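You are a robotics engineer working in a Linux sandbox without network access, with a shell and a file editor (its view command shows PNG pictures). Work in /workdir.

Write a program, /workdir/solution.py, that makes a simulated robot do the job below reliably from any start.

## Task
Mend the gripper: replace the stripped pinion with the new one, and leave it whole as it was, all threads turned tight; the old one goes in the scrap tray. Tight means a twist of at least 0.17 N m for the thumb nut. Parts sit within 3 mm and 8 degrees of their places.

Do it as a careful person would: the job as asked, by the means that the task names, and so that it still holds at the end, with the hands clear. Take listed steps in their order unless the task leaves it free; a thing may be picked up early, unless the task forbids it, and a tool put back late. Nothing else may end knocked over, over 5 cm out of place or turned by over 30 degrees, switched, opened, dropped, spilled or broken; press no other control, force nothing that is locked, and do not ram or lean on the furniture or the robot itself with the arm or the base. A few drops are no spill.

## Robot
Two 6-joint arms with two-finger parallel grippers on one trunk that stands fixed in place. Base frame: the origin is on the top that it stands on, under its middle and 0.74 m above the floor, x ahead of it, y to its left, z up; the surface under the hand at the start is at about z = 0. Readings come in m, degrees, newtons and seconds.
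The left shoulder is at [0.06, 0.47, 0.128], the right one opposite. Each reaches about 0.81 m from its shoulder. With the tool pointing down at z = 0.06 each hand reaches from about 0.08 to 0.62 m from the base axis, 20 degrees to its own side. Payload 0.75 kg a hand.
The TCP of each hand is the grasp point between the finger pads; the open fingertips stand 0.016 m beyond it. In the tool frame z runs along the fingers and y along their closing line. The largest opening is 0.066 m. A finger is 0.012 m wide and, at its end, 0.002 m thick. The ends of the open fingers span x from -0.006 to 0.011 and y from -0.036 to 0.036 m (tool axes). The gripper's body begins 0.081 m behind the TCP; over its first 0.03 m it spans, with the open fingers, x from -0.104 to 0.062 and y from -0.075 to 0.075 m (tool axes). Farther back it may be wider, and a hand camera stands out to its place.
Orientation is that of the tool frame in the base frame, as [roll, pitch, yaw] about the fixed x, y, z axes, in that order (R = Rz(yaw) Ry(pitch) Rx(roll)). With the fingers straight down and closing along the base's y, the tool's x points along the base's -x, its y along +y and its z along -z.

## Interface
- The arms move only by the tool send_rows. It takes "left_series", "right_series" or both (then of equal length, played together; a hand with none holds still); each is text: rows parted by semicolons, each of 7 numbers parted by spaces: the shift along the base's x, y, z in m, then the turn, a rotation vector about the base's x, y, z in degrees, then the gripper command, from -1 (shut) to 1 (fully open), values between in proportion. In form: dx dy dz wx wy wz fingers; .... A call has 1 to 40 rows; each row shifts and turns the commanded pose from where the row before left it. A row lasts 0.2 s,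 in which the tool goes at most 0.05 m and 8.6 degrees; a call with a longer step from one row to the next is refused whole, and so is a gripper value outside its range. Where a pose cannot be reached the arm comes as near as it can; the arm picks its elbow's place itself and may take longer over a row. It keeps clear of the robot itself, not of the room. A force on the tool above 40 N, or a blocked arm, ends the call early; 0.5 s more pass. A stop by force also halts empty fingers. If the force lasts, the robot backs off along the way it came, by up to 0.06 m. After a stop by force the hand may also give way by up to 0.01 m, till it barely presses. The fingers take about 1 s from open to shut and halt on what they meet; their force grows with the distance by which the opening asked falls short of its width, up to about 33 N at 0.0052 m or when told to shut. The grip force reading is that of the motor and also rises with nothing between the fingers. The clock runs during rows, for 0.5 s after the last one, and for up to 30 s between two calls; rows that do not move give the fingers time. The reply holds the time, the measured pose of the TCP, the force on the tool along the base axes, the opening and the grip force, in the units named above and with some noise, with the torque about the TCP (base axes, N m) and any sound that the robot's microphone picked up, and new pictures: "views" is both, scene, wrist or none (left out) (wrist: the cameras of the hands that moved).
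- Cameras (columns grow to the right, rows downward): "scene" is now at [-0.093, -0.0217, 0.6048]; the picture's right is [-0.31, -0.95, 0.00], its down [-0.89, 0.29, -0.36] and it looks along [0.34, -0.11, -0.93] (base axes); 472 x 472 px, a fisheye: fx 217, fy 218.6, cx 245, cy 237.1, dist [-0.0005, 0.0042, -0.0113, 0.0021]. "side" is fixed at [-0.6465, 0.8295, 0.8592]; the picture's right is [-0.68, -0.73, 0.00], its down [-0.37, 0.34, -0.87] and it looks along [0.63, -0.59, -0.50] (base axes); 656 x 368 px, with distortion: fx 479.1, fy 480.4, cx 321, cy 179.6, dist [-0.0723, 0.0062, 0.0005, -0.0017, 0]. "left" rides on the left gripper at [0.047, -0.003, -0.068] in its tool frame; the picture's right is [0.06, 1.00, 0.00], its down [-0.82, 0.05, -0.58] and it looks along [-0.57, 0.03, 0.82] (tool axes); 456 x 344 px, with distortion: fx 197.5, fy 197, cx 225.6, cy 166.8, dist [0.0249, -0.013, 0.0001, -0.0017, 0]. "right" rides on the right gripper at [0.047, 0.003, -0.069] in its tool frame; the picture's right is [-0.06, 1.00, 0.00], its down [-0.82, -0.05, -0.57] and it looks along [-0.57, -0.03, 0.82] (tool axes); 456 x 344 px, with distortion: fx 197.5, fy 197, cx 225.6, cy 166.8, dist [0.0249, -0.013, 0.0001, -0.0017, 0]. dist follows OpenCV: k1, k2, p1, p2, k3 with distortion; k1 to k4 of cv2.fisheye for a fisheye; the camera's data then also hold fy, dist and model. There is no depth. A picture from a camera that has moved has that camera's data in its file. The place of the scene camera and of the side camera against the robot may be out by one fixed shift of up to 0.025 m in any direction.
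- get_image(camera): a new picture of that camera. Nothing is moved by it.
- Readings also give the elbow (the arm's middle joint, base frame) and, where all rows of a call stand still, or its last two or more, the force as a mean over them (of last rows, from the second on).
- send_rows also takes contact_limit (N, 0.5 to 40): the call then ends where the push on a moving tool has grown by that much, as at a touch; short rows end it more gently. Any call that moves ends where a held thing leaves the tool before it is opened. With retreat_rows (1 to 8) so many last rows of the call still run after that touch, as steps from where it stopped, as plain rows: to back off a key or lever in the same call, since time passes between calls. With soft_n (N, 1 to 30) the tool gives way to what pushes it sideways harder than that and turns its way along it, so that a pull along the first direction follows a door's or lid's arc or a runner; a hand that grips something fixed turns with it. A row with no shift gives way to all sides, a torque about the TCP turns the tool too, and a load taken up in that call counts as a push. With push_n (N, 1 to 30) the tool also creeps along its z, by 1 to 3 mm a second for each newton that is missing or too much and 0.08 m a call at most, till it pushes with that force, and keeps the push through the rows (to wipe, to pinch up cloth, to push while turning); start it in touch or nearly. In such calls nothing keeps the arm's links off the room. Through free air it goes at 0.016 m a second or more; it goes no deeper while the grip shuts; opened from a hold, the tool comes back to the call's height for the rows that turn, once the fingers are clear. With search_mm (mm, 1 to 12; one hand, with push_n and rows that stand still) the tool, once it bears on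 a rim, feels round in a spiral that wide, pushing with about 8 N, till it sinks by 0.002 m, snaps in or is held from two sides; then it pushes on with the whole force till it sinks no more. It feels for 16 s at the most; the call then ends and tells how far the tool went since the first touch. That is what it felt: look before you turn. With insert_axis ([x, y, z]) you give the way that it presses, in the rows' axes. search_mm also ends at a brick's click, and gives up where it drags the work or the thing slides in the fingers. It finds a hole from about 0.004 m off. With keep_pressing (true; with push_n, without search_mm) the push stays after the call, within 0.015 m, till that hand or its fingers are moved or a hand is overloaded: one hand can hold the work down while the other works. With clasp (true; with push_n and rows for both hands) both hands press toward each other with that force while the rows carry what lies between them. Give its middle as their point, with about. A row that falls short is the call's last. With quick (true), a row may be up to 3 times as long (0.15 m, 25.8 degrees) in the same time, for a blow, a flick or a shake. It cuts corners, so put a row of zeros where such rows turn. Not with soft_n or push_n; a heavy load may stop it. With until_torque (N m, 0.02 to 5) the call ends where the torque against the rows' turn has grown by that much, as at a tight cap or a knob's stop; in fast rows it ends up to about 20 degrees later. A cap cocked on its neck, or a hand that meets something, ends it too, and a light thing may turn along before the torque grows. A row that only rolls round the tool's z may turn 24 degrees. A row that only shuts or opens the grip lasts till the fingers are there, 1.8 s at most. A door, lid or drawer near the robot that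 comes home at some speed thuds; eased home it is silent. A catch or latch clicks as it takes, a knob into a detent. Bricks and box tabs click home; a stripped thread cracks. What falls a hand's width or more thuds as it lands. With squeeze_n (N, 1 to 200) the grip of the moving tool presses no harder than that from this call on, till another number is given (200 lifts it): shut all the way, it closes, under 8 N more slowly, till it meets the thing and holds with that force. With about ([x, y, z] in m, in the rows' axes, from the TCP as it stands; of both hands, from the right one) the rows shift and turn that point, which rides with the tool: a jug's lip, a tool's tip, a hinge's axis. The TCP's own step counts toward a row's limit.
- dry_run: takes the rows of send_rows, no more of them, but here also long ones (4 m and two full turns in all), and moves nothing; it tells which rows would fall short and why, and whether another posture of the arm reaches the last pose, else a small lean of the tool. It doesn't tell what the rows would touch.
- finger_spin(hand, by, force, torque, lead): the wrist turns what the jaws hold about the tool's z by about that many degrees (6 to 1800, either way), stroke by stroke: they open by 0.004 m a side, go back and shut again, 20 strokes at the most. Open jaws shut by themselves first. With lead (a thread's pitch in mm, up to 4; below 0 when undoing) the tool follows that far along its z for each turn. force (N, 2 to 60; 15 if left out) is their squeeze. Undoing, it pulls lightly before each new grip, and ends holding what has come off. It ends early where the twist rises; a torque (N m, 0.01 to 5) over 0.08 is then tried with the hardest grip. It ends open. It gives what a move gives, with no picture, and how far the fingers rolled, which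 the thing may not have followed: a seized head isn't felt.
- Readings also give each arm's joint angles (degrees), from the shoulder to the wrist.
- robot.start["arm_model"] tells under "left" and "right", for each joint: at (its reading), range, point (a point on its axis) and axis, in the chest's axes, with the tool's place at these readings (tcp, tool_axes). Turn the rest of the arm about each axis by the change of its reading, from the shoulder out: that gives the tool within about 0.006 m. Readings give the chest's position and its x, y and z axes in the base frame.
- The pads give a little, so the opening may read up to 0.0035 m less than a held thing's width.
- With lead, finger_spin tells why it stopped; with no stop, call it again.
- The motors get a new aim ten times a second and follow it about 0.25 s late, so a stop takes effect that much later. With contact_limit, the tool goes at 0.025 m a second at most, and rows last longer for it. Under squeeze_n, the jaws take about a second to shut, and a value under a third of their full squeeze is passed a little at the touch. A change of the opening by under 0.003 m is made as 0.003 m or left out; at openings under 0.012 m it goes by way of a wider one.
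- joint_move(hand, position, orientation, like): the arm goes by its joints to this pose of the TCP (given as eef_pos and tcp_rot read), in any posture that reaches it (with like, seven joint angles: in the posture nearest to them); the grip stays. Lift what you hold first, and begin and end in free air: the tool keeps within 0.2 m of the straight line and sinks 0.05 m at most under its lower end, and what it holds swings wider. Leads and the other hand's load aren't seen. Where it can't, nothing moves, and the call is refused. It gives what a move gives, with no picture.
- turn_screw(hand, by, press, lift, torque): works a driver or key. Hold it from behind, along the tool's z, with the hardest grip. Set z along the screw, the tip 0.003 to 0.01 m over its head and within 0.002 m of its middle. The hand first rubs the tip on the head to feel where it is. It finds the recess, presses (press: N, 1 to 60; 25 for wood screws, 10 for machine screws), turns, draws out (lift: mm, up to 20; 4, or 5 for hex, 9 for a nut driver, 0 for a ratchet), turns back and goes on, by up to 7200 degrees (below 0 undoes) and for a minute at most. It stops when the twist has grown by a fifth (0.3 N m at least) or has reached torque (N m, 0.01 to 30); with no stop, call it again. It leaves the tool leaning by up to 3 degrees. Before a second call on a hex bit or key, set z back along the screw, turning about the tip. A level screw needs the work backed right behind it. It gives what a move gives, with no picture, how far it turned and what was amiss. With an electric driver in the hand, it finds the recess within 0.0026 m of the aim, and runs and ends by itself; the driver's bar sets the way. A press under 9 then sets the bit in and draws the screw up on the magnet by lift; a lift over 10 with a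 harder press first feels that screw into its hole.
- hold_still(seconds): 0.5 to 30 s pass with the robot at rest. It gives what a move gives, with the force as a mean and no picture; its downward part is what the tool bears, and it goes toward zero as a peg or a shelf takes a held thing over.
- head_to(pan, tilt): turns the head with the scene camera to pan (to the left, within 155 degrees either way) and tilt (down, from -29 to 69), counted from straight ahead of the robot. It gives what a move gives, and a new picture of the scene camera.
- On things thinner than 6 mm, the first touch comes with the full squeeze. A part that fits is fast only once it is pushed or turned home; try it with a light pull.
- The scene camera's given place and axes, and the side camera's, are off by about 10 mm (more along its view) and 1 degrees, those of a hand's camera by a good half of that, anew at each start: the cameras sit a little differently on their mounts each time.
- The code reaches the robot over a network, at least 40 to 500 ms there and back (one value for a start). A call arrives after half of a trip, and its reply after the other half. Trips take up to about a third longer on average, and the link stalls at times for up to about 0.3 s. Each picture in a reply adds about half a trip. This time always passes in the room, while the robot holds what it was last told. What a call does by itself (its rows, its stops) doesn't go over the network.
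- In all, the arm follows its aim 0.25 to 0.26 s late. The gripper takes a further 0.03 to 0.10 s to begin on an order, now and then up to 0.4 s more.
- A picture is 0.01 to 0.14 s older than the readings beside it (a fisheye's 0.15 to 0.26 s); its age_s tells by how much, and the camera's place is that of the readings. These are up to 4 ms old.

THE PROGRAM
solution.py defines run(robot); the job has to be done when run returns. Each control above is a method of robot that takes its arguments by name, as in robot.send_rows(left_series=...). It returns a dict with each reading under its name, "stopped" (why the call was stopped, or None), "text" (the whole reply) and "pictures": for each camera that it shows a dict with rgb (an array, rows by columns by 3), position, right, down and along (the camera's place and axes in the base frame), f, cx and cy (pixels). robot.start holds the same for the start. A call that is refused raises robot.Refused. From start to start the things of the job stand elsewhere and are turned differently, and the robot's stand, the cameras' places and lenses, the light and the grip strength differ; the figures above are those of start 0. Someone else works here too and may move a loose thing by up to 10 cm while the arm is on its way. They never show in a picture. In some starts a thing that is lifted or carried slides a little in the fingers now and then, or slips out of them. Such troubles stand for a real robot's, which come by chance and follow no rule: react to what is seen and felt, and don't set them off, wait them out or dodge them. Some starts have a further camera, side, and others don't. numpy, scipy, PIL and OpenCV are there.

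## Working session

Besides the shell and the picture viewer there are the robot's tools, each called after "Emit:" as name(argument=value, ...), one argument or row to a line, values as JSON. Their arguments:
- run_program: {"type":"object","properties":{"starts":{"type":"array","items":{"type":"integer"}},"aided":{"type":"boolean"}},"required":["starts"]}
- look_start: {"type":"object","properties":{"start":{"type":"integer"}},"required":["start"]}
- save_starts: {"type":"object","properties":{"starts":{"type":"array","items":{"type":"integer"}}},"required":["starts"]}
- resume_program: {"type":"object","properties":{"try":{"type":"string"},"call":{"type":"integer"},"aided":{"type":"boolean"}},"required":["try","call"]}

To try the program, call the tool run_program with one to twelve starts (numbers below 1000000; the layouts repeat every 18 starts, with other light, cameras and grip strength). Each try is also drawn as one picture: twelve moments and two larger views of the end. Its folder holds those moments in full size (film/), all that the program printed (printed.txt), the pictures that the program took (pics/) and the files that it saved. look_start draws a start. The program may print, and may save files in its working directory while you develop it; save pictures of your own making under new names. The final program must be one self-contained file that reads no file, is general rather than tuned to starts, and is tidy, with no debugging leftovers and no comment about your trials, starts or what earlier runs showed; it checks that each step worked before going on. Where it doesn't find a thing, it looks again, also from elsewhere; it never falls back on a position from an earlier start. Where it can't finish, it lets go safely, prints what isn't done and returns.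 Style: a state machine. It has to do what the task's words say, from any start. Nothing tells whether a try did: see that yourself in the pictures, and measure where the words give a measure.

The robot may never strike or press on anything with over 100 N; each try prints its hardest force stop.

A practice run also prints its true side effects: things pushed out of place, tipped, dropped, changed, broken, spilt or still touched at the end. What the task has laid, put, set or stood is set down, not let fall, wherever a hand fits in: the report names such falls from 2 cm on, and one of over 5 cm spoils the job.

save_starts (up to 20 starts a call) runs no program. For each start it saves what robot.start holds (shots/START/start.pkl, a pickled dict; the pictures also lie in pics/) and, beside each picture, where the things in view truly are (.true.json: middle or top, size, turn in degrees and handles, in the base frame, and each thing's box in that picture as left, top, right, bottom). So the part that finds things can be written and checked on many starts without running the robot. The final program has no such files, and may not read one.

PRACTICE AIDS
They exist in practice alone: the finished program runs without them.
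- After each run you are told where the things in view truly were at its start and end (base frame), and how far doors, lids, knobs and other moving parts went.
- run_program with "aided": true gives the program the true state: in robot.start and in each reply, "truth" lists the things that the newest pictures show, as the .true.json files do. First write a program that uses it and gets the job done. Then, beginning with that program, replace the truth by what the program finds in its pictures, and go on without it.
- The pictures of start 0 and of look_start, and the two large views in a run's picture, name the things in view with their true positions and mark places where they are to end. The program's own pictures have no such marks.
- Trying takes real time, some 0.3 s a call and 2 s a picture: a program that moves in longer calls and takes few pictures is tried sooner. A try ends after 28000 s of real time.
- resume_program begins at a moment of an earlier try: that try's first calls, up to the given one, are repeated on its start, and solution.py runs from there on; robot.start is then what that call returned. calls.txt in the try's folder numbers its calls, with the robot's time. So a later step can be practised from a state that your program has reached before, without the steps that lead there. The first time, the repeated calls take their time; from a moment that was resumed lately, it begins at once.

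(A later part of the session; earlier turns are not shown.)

View /tmp/m0.png

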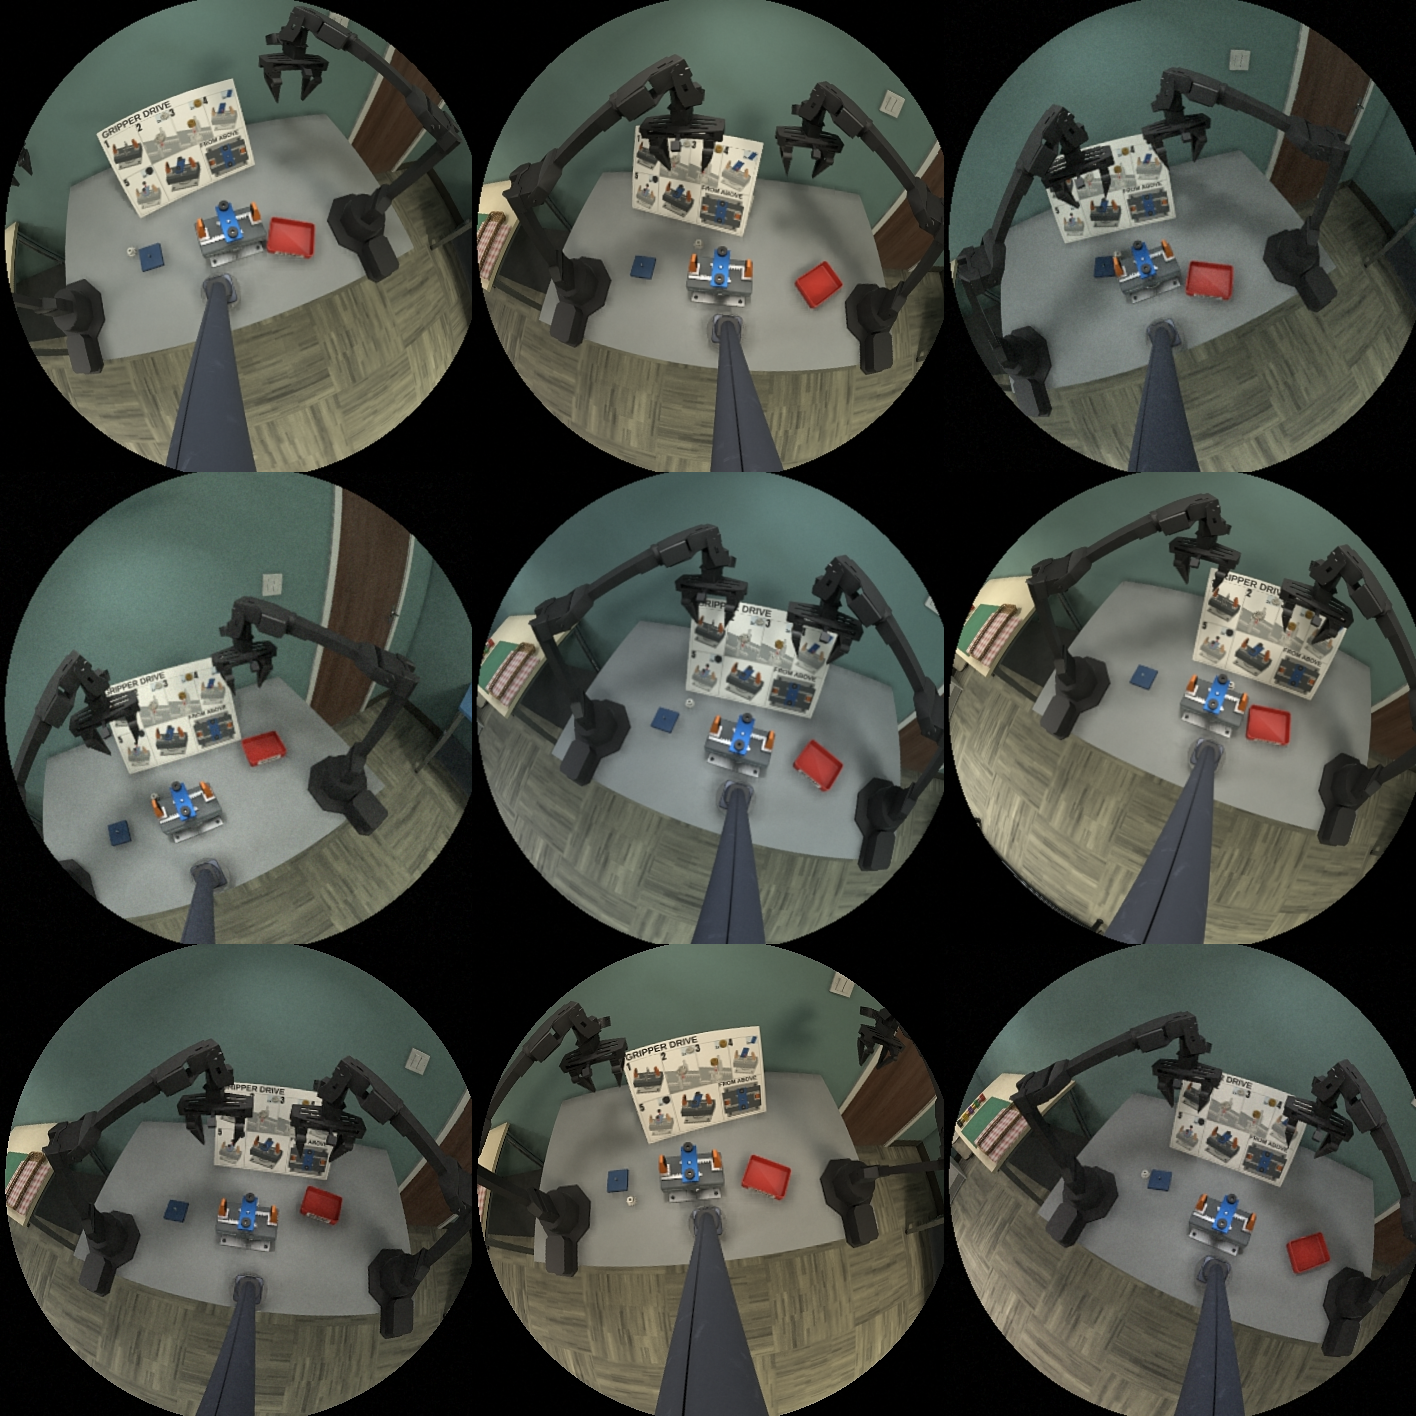

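View /tmp/m1.png

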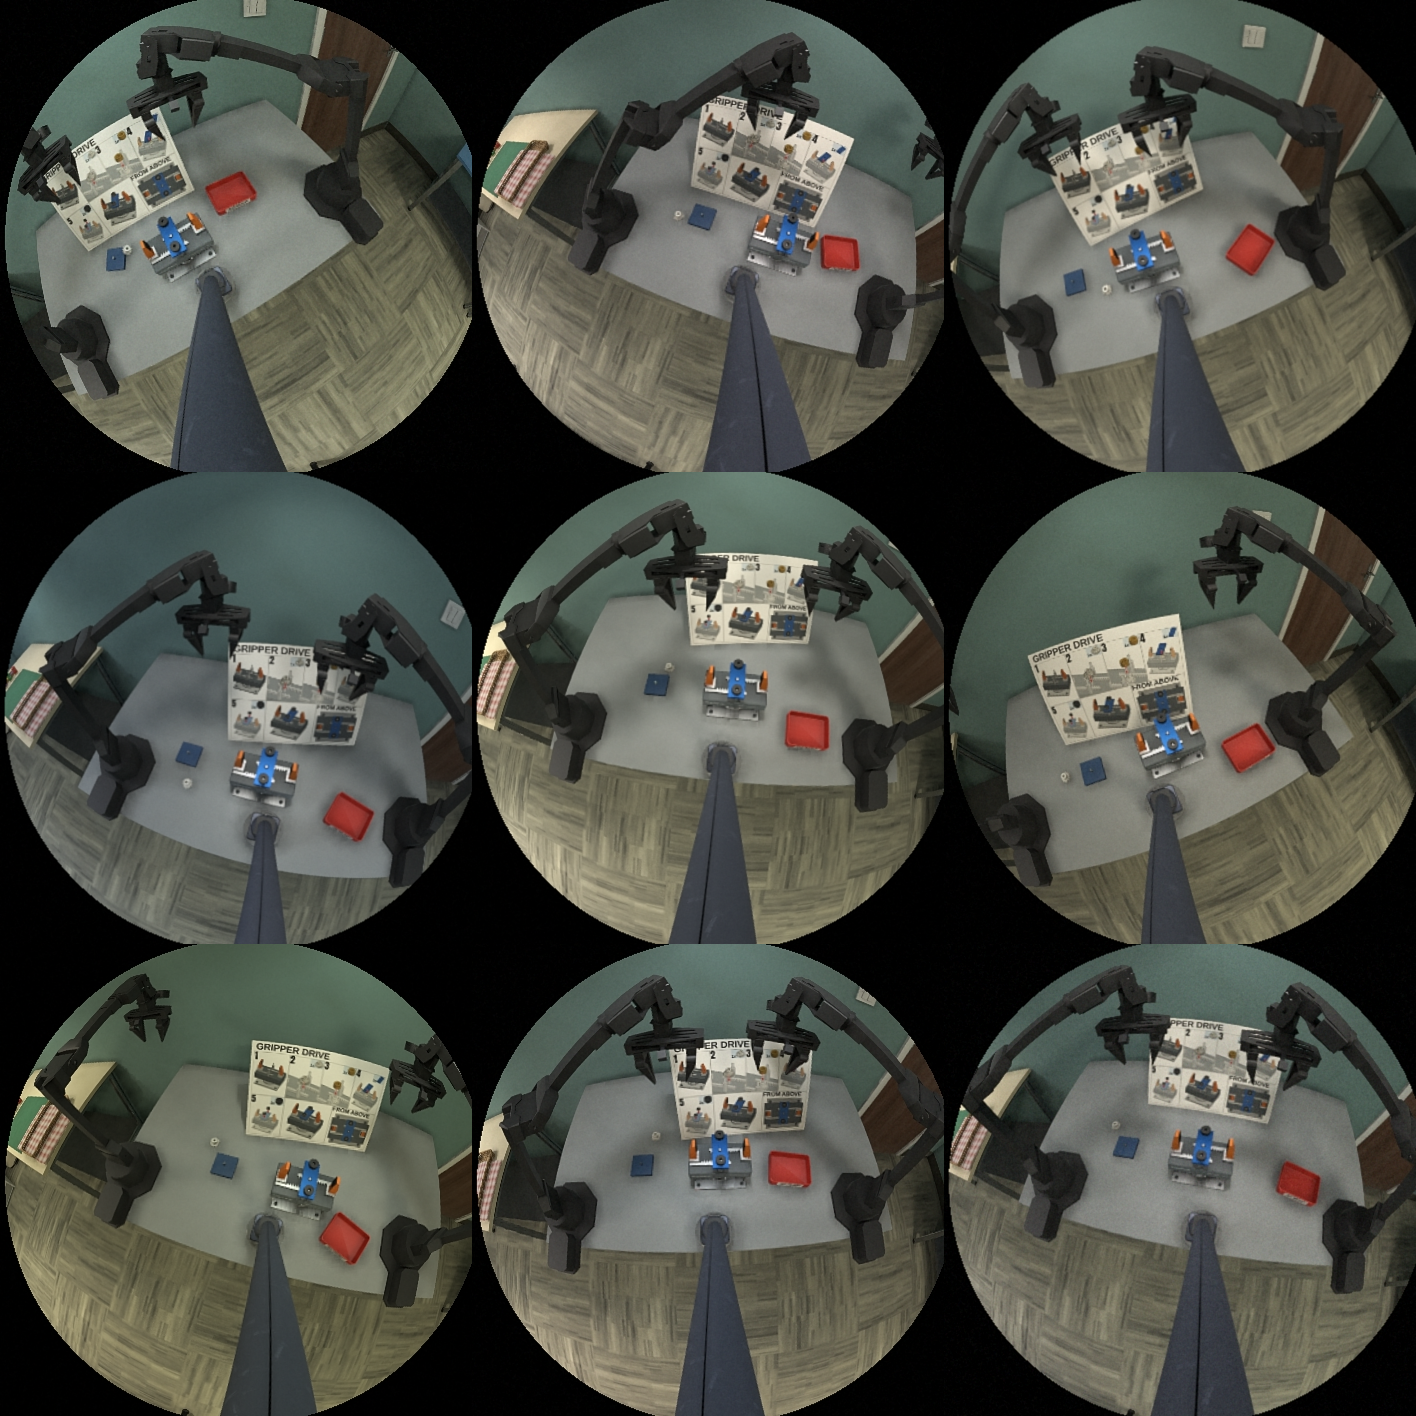

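```bash
cd /workdir; python3 -c "
import pickle, json, numpy as np, cv2
ims=[]
for i in [1,2,3,4,5,6]:
    s=pickle.load(open(f'shots/{i}/start.pkl','rb'))
    ims.append(np.hstack([s['pictures'][c]['rgb'][::-1,::-1] for c in ['left','right']]))
m=np.vstack([np.hstack(ims[r*2:r*2+2]) for r in range(3)])
cv2.imwrite(f'/tmp/m2.png',m[...,::-1])
for i in (2,9):
  for t in json.load(open(f'shots/{i}/pics/000_side.true.json'))['things']: print(t)
"
```

```text
{'name': 'new pinion', 'centre': [0.291, 0.056, 0.017], 'size': [0.031, 0.032, 0.02], 'yaw': 42.0, 'tilt': 34, 'foot_top_z': [-0.003, 0.037], 'box': [232, 253, 250, 268]}
{'name': 'bridge plate', 'centre': [0.19, -0.02, 0.11], 'size': [0.04, 0.098, 0.008], 'yaw': -90.0, 'tilt': 0, 'foot_top_z': [0.106, 0.114], 'box': [277, 209, 332, 245]}
{'name': 'thumb nut', 'centre': [0.154, -0.02, 0.124], 'size': [0.025, 0.024, 0.02], 'yaw': -90.0, 'tilt': 0, 'foot_top_z': [0.114, 0.134], 'box': [314, 220, 328, 235]}
{'name': 'thumb nut', 'centre': [0.226, -0.02, 0.124], 'size': [0.025, 0.024, 0.02], 'yaw': -90.0, 'tilt': 0, 'foot_top_z': [0.114, 0.134], 'box': [281, 204, 295, 219]}
{'name': 'stripped pinion', 'centre': [0.19, -0.02, 0.084], 'size': [0.031, 0.032, 0.02], 'yaw': -90.0, 'tilt': 0, 'foot_top_z': [0.074, 0.094], 'box': [297, 234, 310, 243]}
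{'name': 'scrap tray', 'top': [0.103, -0.177, 0.004], 'size': [0.124, 0.094], 'yaw': -121.0}
{'name': 'leaflet', 'centre': [0.49, 0.022, 0.133], 'size': [0.42, 0.193, 0.265], 'yaw': -98.0, 'tilt': 0, 'foot_top_z': [0.0, 0.265], 'box': [29, 90, 279, 292]}
{'name': 'peg stand', 'centre': [0.274, 0.108, 0.012], 'size': [0.07, 0.07, 0.024], 'yaw': -106.0, 'tilt': 0, 'foot_top_z': [0.0, 0.024], 'box': [215, 264, 258, 310]}
{'name': 'scrap tray', 'centre': [0.103, -0.177, 0.016], 'size': [0.13, 0.1, 0.032], 'yaw': -121.0, 'tilt': 0, 'foot_top_z': [0.0, 0.032], 'box': [344, 192, 418, 251]}
{'name': 'new pinion', 'centre': [0.231, 0.185, 0.016], 'size': [0.031, 0.032, 0.02], 'yaw': -162.0, 'tilt': 29, 'foot_top_z': [-0.003, 0.036], 'box': [250, 173, 266, 189]}
{'name': 'bridge plate', 'centre': [0.14, 0.03, 0.11], 'size': [0.04, 0.098, 0.008], 'yaw': -90.0, 'tilt': 0, 'foot_top_z': [0.106, 0.114], 'box': [329, 160, 364, 215]}
{'name': 'thumb nut', 'centre': [0.104, 0.03, 0.124], 'size': [0.025, 0.024, 0.02], 'yaw': -90.0, 'tilt': 0, 'foot_top_z': [0.114, 0.134], 'box': [344, 194, 359, 210]}
{'name': 'thumb nut', 'centre': [0.176, 0.03, 0.124], 'size': [0.025, 0.024, 0.02], 'yaw': -90.0, 'tilt': 0, 'foot_top_z': [0.114, 0.134], 'box': [334, 158, 349, 173]}
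{'name': 'scrap tray', 'top': [0.22, -0.175, 0.004], 'size': [0.124, 0.094], 'yaw': -94.0}
{'name': 'leaflet', 'centre': [0.404, 0.12, 0.133], 'size': [0.42, 0.193, 0.265], 'yaw': -92.0, 'tilt': 0, 'foot_top_z': [0.0, 0.265], 'box': [152, -15, 378, 161]}
{'name': 'peg stand', 'centre': [0.229, 0.238, 0.012], 'size': [0.07, 0.07, 0.024], 'yaw': -114.0, 'tilt': 0, 'foot_top_z': [0.0, 0.024], 'box': [213, 170, 253, 208]}
{'name': 'scrap tray', 'centre': [0.22, -0.175, 0.016], 'size': [0.13, 0.1, 0.032], 'yaw': -94.0, 'tilt': 0, 'foot_top_z': [0.0, 0.032], 'box': [394, 121, 466, 177]}
```

View /tmp/m2.png

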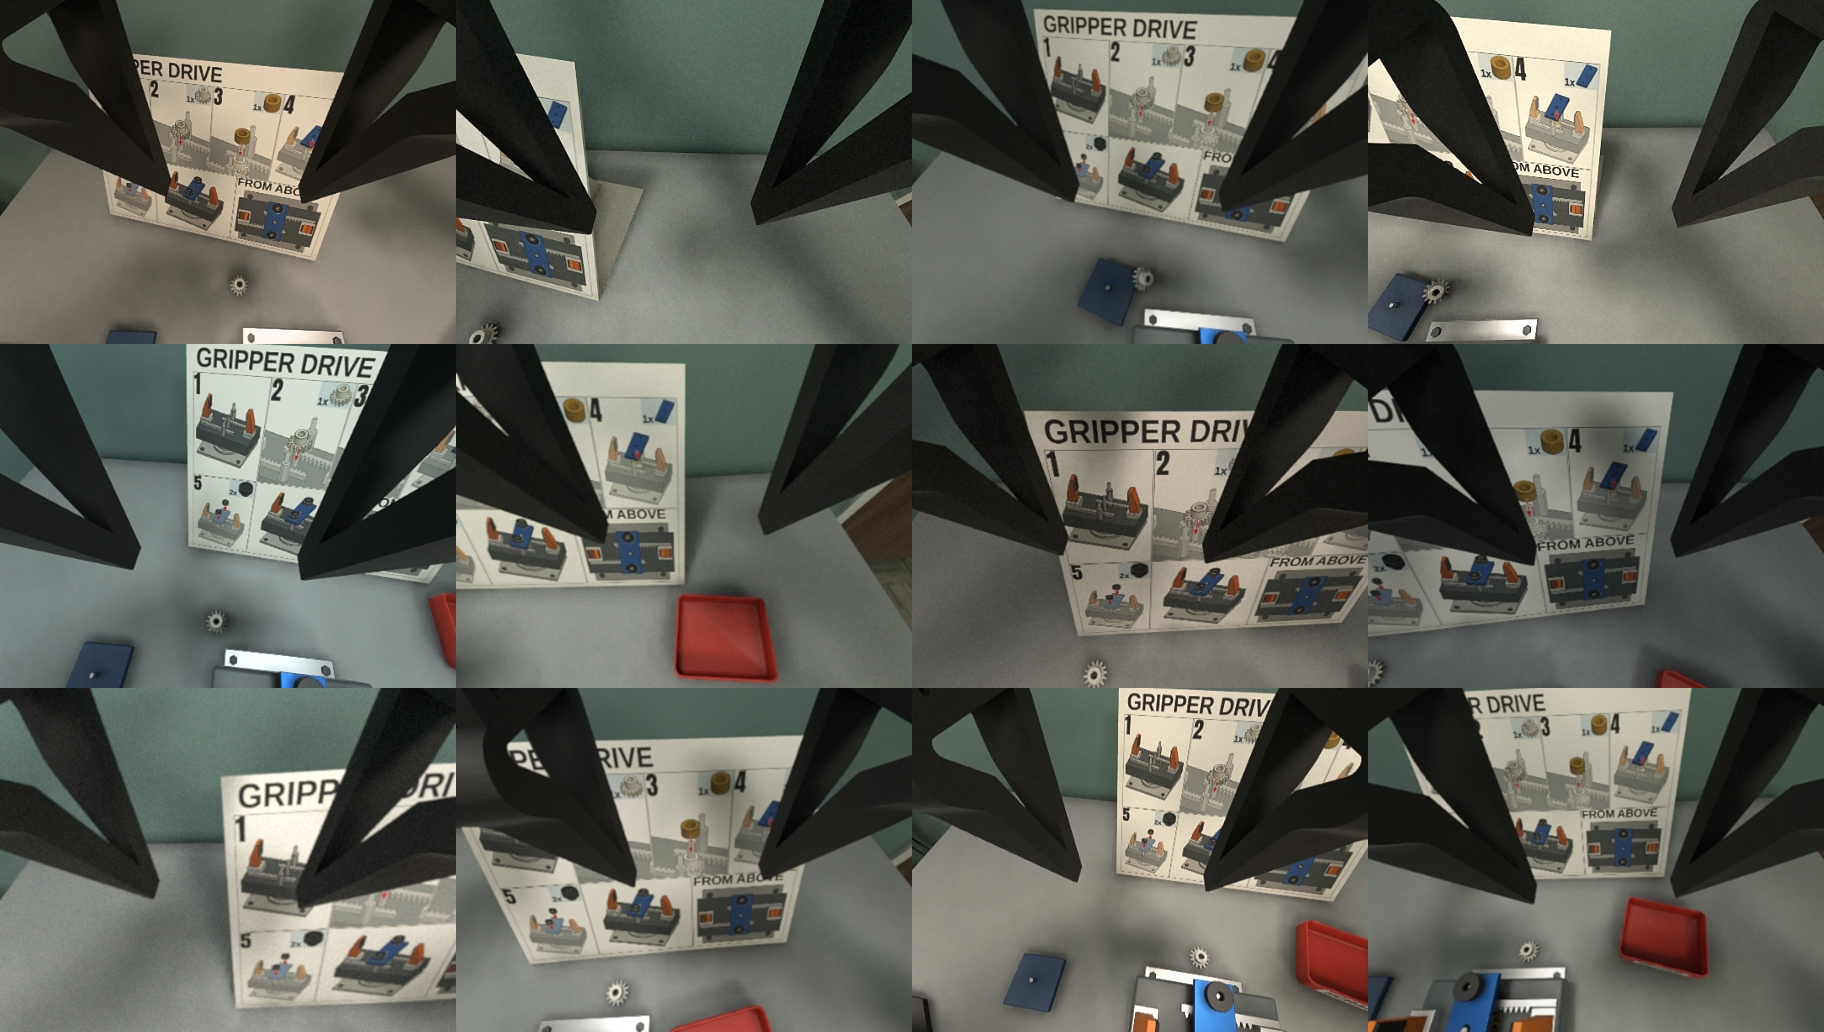

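```bash
mkdir -p /workdir/dev; cd /workdir; cat > dev/base0.py <<'EOF'
import numpy as np, cv2, pickle, time, os
from scipy.spatial.transform import Rotation as Rot
np.set_printoptions(precision=4, suppress=True, linewidth=200)

def rpy(a): return Rot.from_euler('xyz', a, degrees=True).as_matrix()
def rv(v): return Rot.from_rotvec(v, degrees=True).as_matrix()
def logr(R): return Rot.from_matrix(R).as_rotvec(degrees=True)
DOWN = rpy([180, 0, 180])
def down(yaw=0, pitch=0): return rv([0,0,yaw]) @ rv([0,pitch,0]) @ DOWN

LOG=[]
class Arm:
    def __init__(s, robot, side):
        s.robot=robot; s.side=side; s.grip=1.0
        s.take(robot.start); s.cp=s.p.copy(); s.cR=s.R.copy()
    def take(s, r):
        s.r=r
        s.p=np.array(r[s.side+'_eef_pos']); s.R=rpy(r[s.side+'_tcp_rot'])
        s.f=np.array(r[s.side+'_wrist_force']); s.tq=np.array(r[s.side+'_wrist_torque']); s.gap=r[s.side+'_finger_gap']
    def rows(s, rows, **kw):
        txt='; '.join(' '.join('%.5f'%v for v in r) for r in rows)
        r=s.robot.send_rows(**{s.side+'_series':txt}, **kw)
        s.take(r)
        for q in rows:
            s.cp=s.cp+np.array(q[:3]); s.cR=rv(q[3:6])@s.cR; s.grip=q[6]
        return r
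    def go(s, p, R=None, grip=None, step=0.03, astep=7, hold=0, **kw):
        R=s.cR if R is None else R
        grip=s.grip if grip is None else grip
        d=np.array(p)-s.cp; w=logr(R@s.cR.T)
        n=int(max(1,np.ceil(np.linalg.norm(d)/step),np.ceil(np.linalg.norm(w)/astep)))
        rows=[list(d/n)+list(w/n)+[grip]]*n+[[0]*6+[grip]]*hold
        r=s.rows(rows, **kw)
        s.show('go')
        return r
    def show(s, tag):
        print(tag, s.side, 't %.1f'%s.r['t'], 'cmd',s.cp,'err mm',np.round((s.p-s.cp)*1000,1),'deg',np.round(logr(s.R@s.cR.T),1),'F',s.f,'T',s.tq,'gap',s.gap,s.r[s.side+'_grip_force'],'q',s.r[s.side+'_joint angles'],s.r['stopped'])
    def snap(s, tag=''):
        r=s.robot.get_image(camera=s.side)
        LOG.append((tag,s.side,r))
        return r
def dump(name='log.pkl'):
    pickle.dump(LOG,open(name,'wb'))
EOF
cat dev/base0.py - > solution.py <<'EOF'
def run(robot):
    print(os.getcwd(), [m for m in dir(robot) if not m.startswith('_')])
    tr={t['name']:t for t in robot.start['truth']}
    print(robot.start['truth'])
    c=np.array(tr['bridge plate']['centre'])
    A=Arm(robot,'right')
    try:
        r=A.go([0.25,-0.15,0.3],down(0))
        print(r['text'])
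        r=A.snap('a'); print({k:v for k,v in r.items() if k!='pictures'})
        for k in range(3):
            A.go(A.cp)
        # leaflet
        for y in (-0.1,0.02,0.12):
            A.go([0.27,y,0.25],down(10,-25)); A.snap('leaf')
        for y in (0.1,0.0,-0.1):
            A.go([0.29,y,0.16],down(10,-25)); A.snap('leaf')
        A.go([0.25,-0.1,0.22],down(0))
        for yaw in (0,45,90):
            for dz in (0.10,0.05):
                A.go(c+[0,0,dz],down(yaw)); A.snap('fix')
        A.go(c+[0,0,0.1],down(90))
        A.go(c+[0,-0.11,0.06],down(90,-15)); A.snap('fix')
        A.go(c+[0,-0.11,0.03],down(90,-35)); A.snap('fix')
        A.go(c+[0,-0.11,0.1],down(90,0))
        A.go(c+[0,0,0.1],down(90))
        for yaw in (135,160,90,0,-45,-90):
            A.go(c+[0,0,0.06],down(yaw)); A.snap('fix')
    finally:
        dump()
EOF
```

```text
(no output)
```

Emit:
run_program(
  starts=[0],
  aided=true,
)

```text
start 0: the program ran to its end; ended at 43 s after 49 calls; force stops 0; side effects: none; picture: runs/002_start0/film.png
truly, at the start (base frame, m): new pinion middle [0.196, 0.231, 0.01], turned -20.0 degrees; bridge plate middle [0.14, -0.07, 0.11], turned -90.0 degrees; thumb nut middle [0.104, -0.07, 0.124], turned -90.0 degrees; thumb nut middle [0.176, -0.07, 0.124], turned -90.0 degrees; stripped pinion middle [0.14, -0.07, 0.084], turned -90.0 degrees; scrap tray top [0.082, -0.23, 0.004], turned -118.0 degrees; leaflet middle [0.431, -0.004, 0.133], turned -80.0 degrees; scrap tray middle [0.082, -0.23, 0.016], turned -118.0 degrees; light switch rocker middle [0.586, -0.586, 0.453], turned to 7.0 degrees (shut -7.0, open 7.0)
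truly, at the end (base frame, m): new pinion middle [0.196, 0.231, 0.01], turned -20.0 degrees; bridge plate middle [0.14, -0.07, 0.11], turned -90.0 degrees; thumb nut middle [0.104, -0.07, 0.124], turned -90.0 degrees; thumb nut middle [0.176, -0.07, 0.124], turned -90.0 degrees; stripped pinion middle [0.14, -0.07, 0.084], turned -90.0 degrees; scrap tray top [0.082, -0.23, 0.004], turned -118.0 degrees; scrap tray middle [0.082, -0.23, 0.016], turned -118.0 degrees; leaflet middle [0.431, -0.004, 0.133], turned -80.0 degrees; peg stand middle [0.16, 0.17, 0.012], turned -90.0 degrees
truly, parts that move: light switch rocker turns from -7 (shut) to 7 (open) degrees: 7 at the start, 7 to 7 on the way, 7 at the end
.1, 76.7, 31.9] None
go right t 21.5 cmd [ 0.14 -0.07  0.21] err mm [ -0.4 -68.8 -10.7] deg [-1.2  1.  -0.1] F [-0.2  1.4 -8. ] T [ 0.4  -0.2   0.01] gap 0.066 0.0 q [76.1, -2.3, 0.0, 98.2, 0.7, 85.5, -13.9] None
go right t 22.5 cmd [ 0.14 -0.07  0.16] err mm [ -0.2 -68.8   3.4] deg [0.4 0.6 0. ] F [0.  1.7 5.1] T [-0.4   0.01  0.  ] gap 0.066 0.1 q [76.1, -2.3, 0.0, 105.2, 0.7, 76.9, -14.1] None
go right t 23.5 cmd [ 0.14 -0.07  0.21] err mm [ -0.3 -67.8  -7.9] deg [-1.  1. -0.] F [ 0.9 -1.4 -6.8] T [0.39 0.02 0.  ] gap 0.066 0.0 q [76.1, -2.3, 0.0, 97.7, 0.7, 85.8, -14.0] None
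go right t 24.9 cmd [ 0.14 -0.18  0.17] err mm [ -1.3 -66.5   0.7] deg [-0.7  1.   0.3] F [2.5 8.4 3.8] T [-0.42  0.08  0.05] gap 0.066 0.2 q [64.8, -30.9, 0.0, 130.8, 7.5, 67.7, -27.4] None
go right t 26.2 cmd [ 0.14 -0.18  0.14] err mm [ -2.  -68.    0.9] deg [-0.6  1.1  0.8] F [5.  9.2 3.5] T [-0.37  0.18  0.21] gap 0.066 0.0 q [52.9, -40.5, 0.0, 147.8, 28.6, 48.5, -52.2] None
go right t 28.0 cmd [ 0.14 -0.18  0.21] err mm [ -1.9 -68.4   0.1] deg [0.6 0.9 0. ] F [-2.1 -8.3 -8.1] T [ 0.46 -0.07  0.02] gap 0.066 0.0 q [69.7, -23.6, 0.0, 116.8, 1.1, 86.5, -20.4] None
go right t 29.4 cmd [ 0.14 -0.07  0.21] err mm [ -1.6 -71.3   0.3] deg [0.2 0.8 0. ] F [ -2.  -11.   -5.4] T [0.11 0.07 0.  ] gap 0.066 0.0 q [76.1, -3.9, 0.0, 98.0, 0.8, 86.0, -14.0] None
go right t 31.3 cmd [ 0.14 -0.07  0.17] err mm [ -1.8 -68.    4.6] deg [-0.1  0.8 -0.6] F [ 0.1 -0.9  5.1] T [-0.26  0.19 -0.07] gap 0.066 0.1 q [76.3, -2.3, 0.0, 103.0, 0.8, 79.6, -58.3] None
go right t 32.8 cmd [ 0.14 -0.07  0.17] err mm [ -1.9 -68.8   1. ] deg [-0.7  0.9 -0.2] F [-1.7 -7.3 -2.2] T [ 0.44  0.   -0.04] gap 0.066 0.0 q [76.3, -1.9, 0.0, 103.3, 0.7, 79.5, -83.7] None
go right t 35.4 cmd [ 0.14 -0.07  0.17] err mm [ -1.3 -67.6  -2.3] deg [-0.3  0.8  0.4] F [1.3 7.1 5.2] T [-0.42  0.2  -0.03] gap 0.066 0.1 q [76.3, -1.9, 0.0, 103.8, 0.7, 78.6, -14.3] None
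go right t 38.6 cmd [ 0.14 -0.07  0.17] err mm [ -1.2 -67.3  -2.6] deg [-0.4 -0.2  0.4] F [2.1 4.2 1.9] T [0.08 0.07 0.  ] gap 0.066 0.0 q [76.8, -1.9, 0.0, 103.9, -0.2, 78.3, 76.4] None
go right t 40.7 cmd [ 0.14 -0.07  0.17] err mm [ -1.9 -68.8  -2.2] deg [-1.  -0.6  0.5] F [-1.3 -9.9 -5.8] T [ 0.46 -0.09  0.  ] gap 0.066 0.1 q [77.1, -1.9, 0.0, 103.9, -0.7, 78.7, 121.8] None
go right t 42.8 cmd [ 0.14 -0.07  0.17] err mm [ -1.8 -69.7   0.2] deg [-1.4 -0.4  0.3] F [-2.8 -9.5 -3.8] T [ 0.49 -0.1   0.02] gap 0.066 0.0 q [77.1, -1.9, 0.0, 103.4, -0.7, 79.6, 166.9] None
```

```bash
cd /workdir; ls -R runs/002_start0 | head -70; cut -c1-1500 runs/002_start0/printed.txt; cat runs/002_start0/calls.txt | cut -c1-200 | head -20
```

```text
runs/002_start0:
calls.txt
film
film.png
log.pkl
pics
printed.txt
solution.py

runs/002_start0/film:
00_0s.png
01_5s.png
02_5s.png
03_11s.png
04_16s.png
05_21s.png
06_21s.png
07_28s.png
08_35s.png
09_41s.png
10_41s.png
11_43s.png

runs/002_start0/pics:
000_left.json
000_left.png
000_right.json
000_right.png
000_scene.json
000_scene.png
000_side.json
000_side.png
002_right.json
002_right.png
008_right.json
008_right.png
010_right.json
010_right.png
012_right.json
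012_right.png
014_right.json
014_right.png
017_right.json
017_right.png
019_right.json
019_right.png
022_right.json
022_right.png
025_right.json
025_right.png
027_right.json
027_right.png
029_right.json
029_right.png
032_right.json
032_right.png
034_right.json
034_right.png
037_right.json
037_right.png
039_right.json
039_right.png
044_right.json
044_right.png
046_right.json
046_right.png
049_right.json
049_right.png
051_right.json
051_right.png
/workdir/runs/002_start0 ['Refused', 'start']
[{'name': 'new pinion', 'centre': [0.196, 0.231, 0.01], 'size': [0.031, 0.032, 0.02], 'yaw': -20.0, 'tilt': 0, 'foot_top_z': [0.0, 0.02]}, {'name': 'bridge plate', 'centre': [0.14, -0.07, 0.11], 'size': [0.04, 0.098, 0.008], 'yaw': -90.0, 'tilt': 0, 'foot_top_z': [0.106, 0.114]}, {'name': 'thumb nut', 'centre': [0.104, -0.07, 0.124], 'size': [0.025, 0.024, 0.02], 'yaw': -90.0, 'tilt': 0, 'foot_top_z': [0.114, 0.134]}, {'name': 'thumb nut', 'centre': [0.176, -0.07, 0.124], 'size': [0.025, 0.024, 0.02], 'yaw': -90.0, 'tilt': 0, 'foot_top_z': [0.114, 0.134]}, {'name': 'stripped pinion', 'centre': [0.14, -0.07, 0.084], 'size': [0.031, 0.032, 0.02], 'yaw': -90.0, 'tilt': 0, 'foot_top_z': [0.074, 0.094]}, {'name': 'scrap tray', 'top': [0.082, -0.23, 0.004], 'size': [0.124, 0.094], 'yaw': -118.0}, {'name': 'leaflet', 'centre': [0.431, -0.004, 0.133], 'size': [0.42, 0.193, 0.265], 'yaw': -80.0, 'tilt': 0, 'foot_top_z': [0.0, 0.265]}, {'name': 'scrap tray', 'centre': [0.082, -0.23, 0.016], 'size': [0.13, 0.1, 0.032], 'yaw': -118.0, 'tilt': 0, 'foot_top_z': [0.0, 0.032]}, {'name': 'light switch rocker', 'centre': [0.586, -0.586, 0.453], 'handles': [[0.587, -0.586, 0.433]], 'moves': 'turns', 'axis': [0.0, -1.0, 0.0], 'pivot': [0.587, -0.586, 0.453], 'now': 7.0, 'shut_open': [-7.0, 7.0]}]
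go right t 1.6 cmd [ 0.25 -0.15  0.3 ] err mm [-0.8 -3.8 -0.6] deg [-0.1 -0.1 -0. ] F [ -6.7 -12.4 -10.6] T [0.09 0.03 0.06] gap 0.066 0.1 q [59.1, 3.6, 0.0, 71.9, -0.1, 104.6, 59.0] None
t: 1.6
left_eef_pos: [0.3971, 0.4697, 0.306]
left_tcp_rot: [179.8, -0.7, 179.8]
left_wrist_force: [3.7, -0.1, 4.9]
left_wrist_torque: [-0.11, 0.34, -0.04]
left_finger_gap: 0.066
left_grip_force: 0.0
left_joint angles: [0.1, -2.0, 0.0, 77.3, -0.2, 105.4, -0.1]
left_elbow: [0.1088, 0.47, 0.43]
right_eef_pos: [0.2492, -0.1538, 0.2994]
right_tcp_rot: [-179.9, 0.1, 180.0]
right_wrist_force: [-6.7, -12.4, -10.6]
right_wrist_torque: [0.09, 0.03, 0.06]
right_finger_gap: 0.066
right_grip_force: 0.1
right_joint angles: [59.1, 3.6, 0.0, 71.9, -0.1, 104.6, 59.0]
right_elbow: [0.0999, -0.4032, 0.4242]
right joints allow a turn about the tool's z of: [110.0, -230.0]
chest position: [0.0002, 0.0001, 0.128]
chest axes: [[1.0, 0.0, 0.0], [0.0, 1.0, 0.0], [0.0, 0.0, 1.0]]
head pan, tilt: [-17.9, 68.8]
{'stopped': None, 'text': 'taken', 'taken': '', 'truth': [{'name': 'new pinion', 'centre': [0.196, 0.231, 0.01], 'size': [0.031, 0.032, 0.02], 'yaw': -20.0, 'tilt': 0, 'foot_top_z': [0.0, 0.02]}, {'name': 'bridge plate', 'centre': [0.14, -0.07, 0.11], 'size': [0.04, 0.098, 0.008], 'yaw': -90.0, 'tilt': 0, 'foot_top_z': [0.106, 0.114]}, {'name': 'thumb nut', 'centre': [0.104, -0.07, 0.124], 'size': [0.025, 0.024, 0.02], 'yaw': -90.0, 'tilt': 0, 'foot_top_z': [0.114, 0.134]}, {'name': 'thumb nut', 'centre': [0.176, -0.07, 0.124], 'size': [0.025, 0.024, 0.02], 'yaw': -90.0, 'tilt': 0, 'foot_top_z': [0.114, 0.134]}, {'name': 'stripped pinion', 'centre': [0.14, -0.07, 0.084], 'size': [0.031, 0.032, 0.02], 'yaw': -90.0, 'tilt': 0, 'foot_top_z': [0.074, 0.094]}, {'name': 'scrap tray', 'top': [0.082, -0.23, 0.004],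 'size': [0.124, 0.094], 'yaw': -118.0}, {'name': 'leaflet', 'centre': [0.431, -0.004, 0.133], 'size': [0.42, 0.193, 0.265], 'yaw': -80.0, 'tilt': 0, 'foot_top_z': [0.0, 0.265]}, {'name': 'scrap tray', 'centre': [0.082, -0.23, 0.016], 'size': [0.13, 0.1, 0.032], 'yaw': -118.0, 'tilt': 0, 'foot_top_z': [0.0, 0.032]}, {'name': 'peg stand', 'centre': [0.16, 0.17, 0.012], 'size': [0.07, 0.07, 0.024], 'yaw': -90.0, 'tilt': 0, 'foot_top_z': [0.0, 0.024]}]}
go right t 2.4 cmd [ 0.25 -0.15  0.3 ] err mm [-0.9 -3.3 -0.4] deg [-0.1 -0.1 -0. ] F [ -6.2 -12.4 -10.1] T [0.12 0.04 0.02] gap 0.066 0.2 q [59.2, 3.7, 0.0, 71.8, -0.1, 104.6, 59.1] None
go right t 3.1 cmd [ 0.25 -0.15  0.3 ] err mm [-0.9 -3.2 -0.4] deg [-0.1 -0.1  0.1] F [ -4.9 -11.1  -9. ] T [0.13 0.03 0.07] gap 0.066 0.1 q [59.2, 3.7, 0.0, 71.7, -0.1, 104.6, 59.1] None
go right t 3.9 cmd [ 0.25 -0.15  0.3 ] err mm [-0.8 -3.1 -0.3] deg [ 0.  -0.2  0.1] F [-5.4 -9.9 -8.6] T [0.12 0.05 0.07] gap 0.066 0.0 q [59.2, 3.7, 0.0, 71.7, -0.1, 104.6, 59.1] None
go right t 5.3 cmd [ 0.27 -0.1   0.25] err mm [-1.1 -0.3 -3.5] deg [-0.6  0.4  0. ] F [3.7 9.5 4.8] T [-0.3   0.2  -0.12] gap 0.066 0.0 q [70.4, 3.7, 0.0, 85.4, -21.8, 79.4, 62.1] None
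go right t 6.9 cmd [0.27 0.02 0.25] err mm [-1.3 -1.4 -1.8] deg [ 0.  -0.2  0.2] F [ -4.7 -21.8 -10.6] T [0.34 0.02 0.14] gap 0.066 0.0 q [75.2, 28.9, 0.0, 48.1, -22.7, 91.6, 62.1] None
go right t 8.0 cmd [0.27 0.12 0.25] err mm [ -0.6 -66.3  -0.8] deg [ 0.1 -0.3  0.3] F [ -3.3 -16.5  -5.8] T [ 0.41 -0.04  0.21] gap 0.066 0.1 q [76.1, 45.2, 0.0, 18.6, -23.6, 104.1, 57.5] None
go right t 9.4 cmd [0.29 0.1  0.16] err mm [ -4.3 -65.5 -21. ] deg [-2.2  0.4  0.3] F [ 6.6 24.1  1.3] T [-0.33  0.21 -0.11] gap 0.066 0.0 q [73.8, 34.2, 0.0, 60.0, -23.0, 77.4, 66.4] None
go right t 10.9 cmd [ 0.29 -0.    0.16] err mm [ -3.2 -65.6 -15.5] deg [-1.6  0.4  0.2] F [ 5.7 16.4  0.8] T [-0.31  0.2  -0.15] gap 0.066 0.1 q [69.8, 14.1, 0.0, 91.0, -23.8, 65.2, 67.4] None
go right t 12.3 cmd [ 0.29 -0.1   0.16] err mm [ -2.7 -65.5  -6.3] deg [-1.1  0.2  0.1] F [ 4.5 13.4  0.7] T [-0.42  0.02 -0.15] gap 0.066 0.1 q [63.7, -3.3, 0.0, 111.9, -23.6, 59.1, 63.3] None
go right t 13.8 cmd [ 0.25 -0.1   0.22] err mm [ -2.4 -68.4   0.6] deg [ 0.2 -0.8  0.6] F [ -6.8 -10.3  -5.6] T [ 0.23 -0.26  0.01] gap 0.066 0.0 q [58.4, -1.2, 0.0, 92.9, -0.5, 87.7, 57.9] None
go right t 15.1 cmd [ 0.14 -0.07  0.21] err mm [  0.1 -66.7  -6.4] deg [-1.2 -0.1 -0. ] F [ 3.6 14.4  5. ] T [-0.43  0.18 -0.01] gap 0.066 0.1 q [76.7, -2.2, 0.0, 97.3, -0.3, 86.1, 76.7] None
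go right t 16.1 cmd [ 0.14 -0.07  0.16] err mm [ -2.  -67.6   3.5] deg [ 0.3 -0.5  0. ] F [1.3 2.  5.6] T [-0.32  0.2  -0.01] gap 0.066 0.0 q [77.0, -2.2, 0.0, 105.1, -0.4, 76.7, 77.1] None
go right t 18.2 cmd [ 0.14 -0.07  0.21] err mm [ -1.2 -66.8  -9.6] deg [-1.1  0.4 -0.4] F [ 0.4 -1.1 -7.4] T [ 0.45 -0.03 -0.03] gap 0.066 0.0 q [76.6, -2.2, 0.0, 98.0, 0.1, 85.4, 31.9] None
go right t 19.4 cmd [ 0.14 -0.07  0.16] err mm [ -2.6 -68.8   1.8] deg [ 0.1 -0.  -0.2] F [1.4 4.4 4.9] T [-0.32  0.18 -0.03] gap 0.066 0.0 q [76.7, -2.3, 0.0, 105.5, 0.1, 76.7, 31.9] None
go right t 21.5 cmd [ 0.14 -0.07  0.21] err mm [ -0.4 -68.8 -10.7] deg [-1.2  1.  -0.1] F [-0.2  1.4 -8. ] T [ 0.4  -0.2   0.01] gap 0.066 0.0 q [76.1, -2.3, 0.0, 98.2, 0.7, 85.5, -13.9] None
go right t 22.5 cmd [ 0.14 -0.07  0.16] err mm [ -0.2 -68.8   3.4] deg [0.4 0.6 0. ] F [0.  1.7 5.1] T [-0.4   0.01  0.  ] gap 0.066 0.1 q [76.1, -2.3, 0.0, 105.2, 0.7, 76.9, -14.1] None
go right t 23.5 cmd [ 0.14 -0.07  0.21] err mm [ -0.3 -67.8  -7.9] deg [-1.  1. -0.] F [ 0.9 -1.4 -6.8] T [0.39 0.02 0.  ] gap 0.066 0.0 q [76.1, -2.3, 0.0, 97.7, 0.7, 85.8, -14.0] None
go right t 24.9 cmd [ 0.14 -0.18  0.17] err mm [ -1.3 -66.5   0.7] deg [-0.7  1.   0.3] F [2.5 8.4 3.8] T [-0.42  0.08  0.05] gap 0.066 0.2 q [64.8, -30.9, 0.0, 130.8, 7.5, 67.7, -27.4] None
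go right t 26.2 cmd [ 0.14 -0.18  0.14] err mm [ -2.  -68.    0.9] deg [-0.6  1.1  0.8] F [5.  9.2 3.5] T [-0.37  0.18  0.21] gap 0.066 0.0 q [52.9, -40.5, 0.0, 147.8, 28.6, 48.5, -52.2] None
go right t 28.0 cmd [ 0.14 -0.18  0.21] err mm [ -1.9 -68.4   0.1] deg [0.6 0.9 0. ] F [-2.1 -8.3 -8.1] T [ 0.46 -0.07  0.02] gap 0.066 0.0 q [69.7, -23.6, 0.0, 116.8, 1.1, 86.5, -20.4] None
go right t 29.4 cmd [ 0.14 -0.07  0.21] err mm [ -1.6 -71.3   0.3] deg [0.2 0.8 0. ] F [ -2.  -11.   -5.4] T [0.11 0.07 0.  ] gap 0.066 0.0 q [76.1, -3.9, 0.0, 98.0, 0.8, 86.0, -14.0] None
go right t 31.3 cmd [ 0.14 -0.07  0.17] err mm [ -1.8 -68.    4.6] deg [-0.1  0.8 -0.6] F [ 0.1 -0.9  5.1] T [-0.26  0.19 -0.07] gap 0.066 0.1 q [76.3, -2.3, 0.0, 103.0, 0.8, 79.6, -58.3] None
go right t 32.8 cmd [ 0.14 -0.07  0.17] err mm [ -1.9 -68.8   1. ] deg [-0.7  0.9 -0.2] F [-1.7 -7.3 -2.2] T [ 0.44  0.   -0.04] gap 0.066 0.0 q [76.3, -1.9, 0.0, 103.3, 0.7, 79.5, -83.7] None
go right t 35.4 cmd [ 0.14 -0.07  0.17] err mm [ -1.3 -67.6  -2.3] deg [-0.3  0.8  0.4] F [1.3 7.1 5.2] T [-0.42  0.2  -0.03] gap 0.066 0.1 q [76.3, -1.9, 0.0, 103.8, 0.7, 78.6, -14.3] None
go right t 38.6 cmd [ 0.14 -0.07  0.17] err mm [ -1.2 -67.3  -2.6] deg [-0.4 -0.2  0.4] F [2.1 4.2 1.9] T [0.08 0.07 0.  ] gap 0.066 0.0 q [76.8, -1.9, 0.0, 103.9, -0.2, 78.3, 76.4] None
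go right t 40.7 cmd [ 0.14 -0.07  0.17] err mm [ -1.9 -68.8  -2.2] deg [-1.  -0.6  0.5] F [-1.3 -9.9 -5.8] T [ 0.46 -0.09  0.  ] gap 0.066 0.1 q [77.1, -1.9, 0.0, 103.9, -0.7, 78.7, 121.8] None
go right t 42.8 cmd [ 0.14 -0.07  0.17] err mm [ -1.8 -69.7   0.2] deg [-1.4 -0.4  0.3] F [-2.8 -9.5 -3.8] T [ 0.49 -0.1   0.02] gap 0.066 0.0 q [77.1, -1.9, 0.0, 103.4, -0.7, 79.6, 166.9] None
1 1.6 s send_rows
2 1.6 s get_image
3 2.4 s send_rows
4 3.1 s send_rows
5 3.9 s send_rows
6 5.3 s send_rows
7 5.3 s get_image
8 6.9 s send_rows
9 7.0 s get_image
10 8.0 s send_rows
11 8.0 s get_image
12 9.4 s send_rows
13 9.5 s get_image
14 10.9 s send_rows
15 10.9 s get_image
16 12.3 s send_rows
17 12.4 s get_image
18 13.8 s send_rows
19 15.1 s send_rows
20 15.2 s get_image
```

View /workdir/runs/002_start0/film.png

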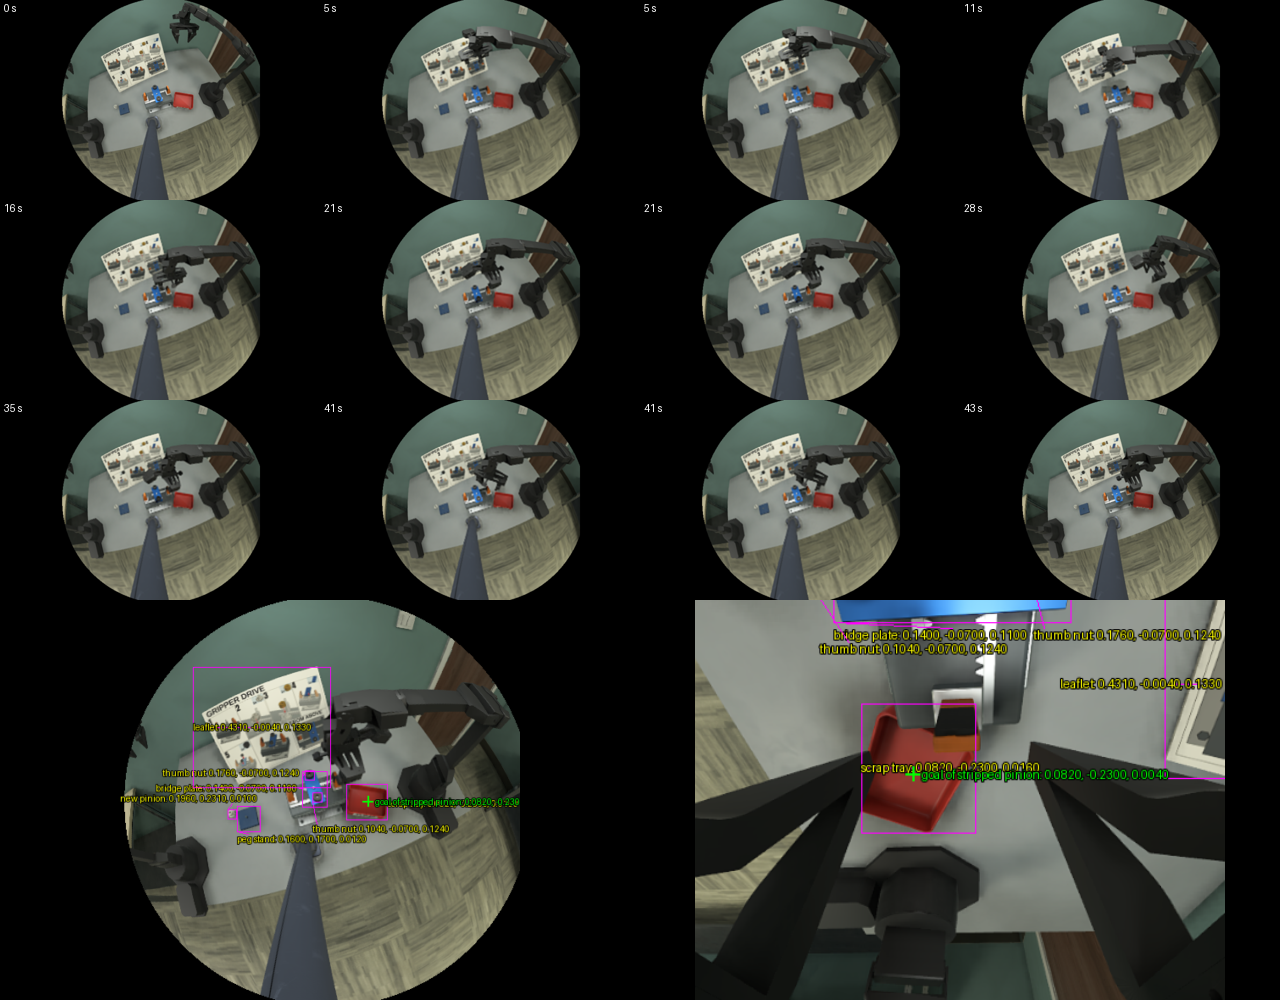

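```bash
cd /workdir; cat > dev/mont.py <<'EOF'
import sys, cv2, numpy as np, glob, os
def mont(files, out, cols=3, scale=1.0, flip=True, crop=None):
    ims=[]
    for f in files:
        im=cv2.imread(f) if isinstance(f,str) else f
        if flip and im.shape[0]==344: im=im[::-1,::-1]
        if crop: im=im[crop[1]:crop[3],crop[0]:crop[2]]
        im=cv2.resize(im,None,fx=scale,fy=scale,interpolation=cv2.INTER_CUBIC).copy()
        if isinstance(f,str): cv2.putText(im,os.path.basename(f)[:-4],(4,14),0,0.5,(0,255,255),1)
        ims.append(im)
    h=max(i.shape[0] for i in ims); w=max(i.shape[1] for i in ims)
    rows=(len(ims)+cols-1)//cols
    M=np.zeros((rows*h,cols*w,3),np.uint8)
    for k,im in enumerate(ims):
        M[k//cols*h:k//cols*h+im.shape[0],k%cols*w:k%cols*w+im.shape[1]]=im
    cv2.imwrite(out,M)
if __name__=='__main__':
    run=sys.argv[1]; cols=int(sys.argv[2]); sc=float(sys.argv[3])
    d=glob.glob(f'/workdir/runs/{run}*')[0]
    fs=[]
    for a in sys.argv[4:]:
        if '-' in a:
            lo,hi=map(int,a.split('-'))
            fs+=[f for f in sorted(glob.glob(d+'/pics/*.png')) if lo<=int(os.path.basename(f).split('_')[0])<=hi]
        else: fs+=sorted(glob.glob(f'{d}/pics/{int(a):03d}_*.png'))
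    mont(fs,'/tmp/m.png',cols,sc)
EOF
python3 dev/mont.py 002 2 2 8 10 12 17
```

```text
(no output)
```

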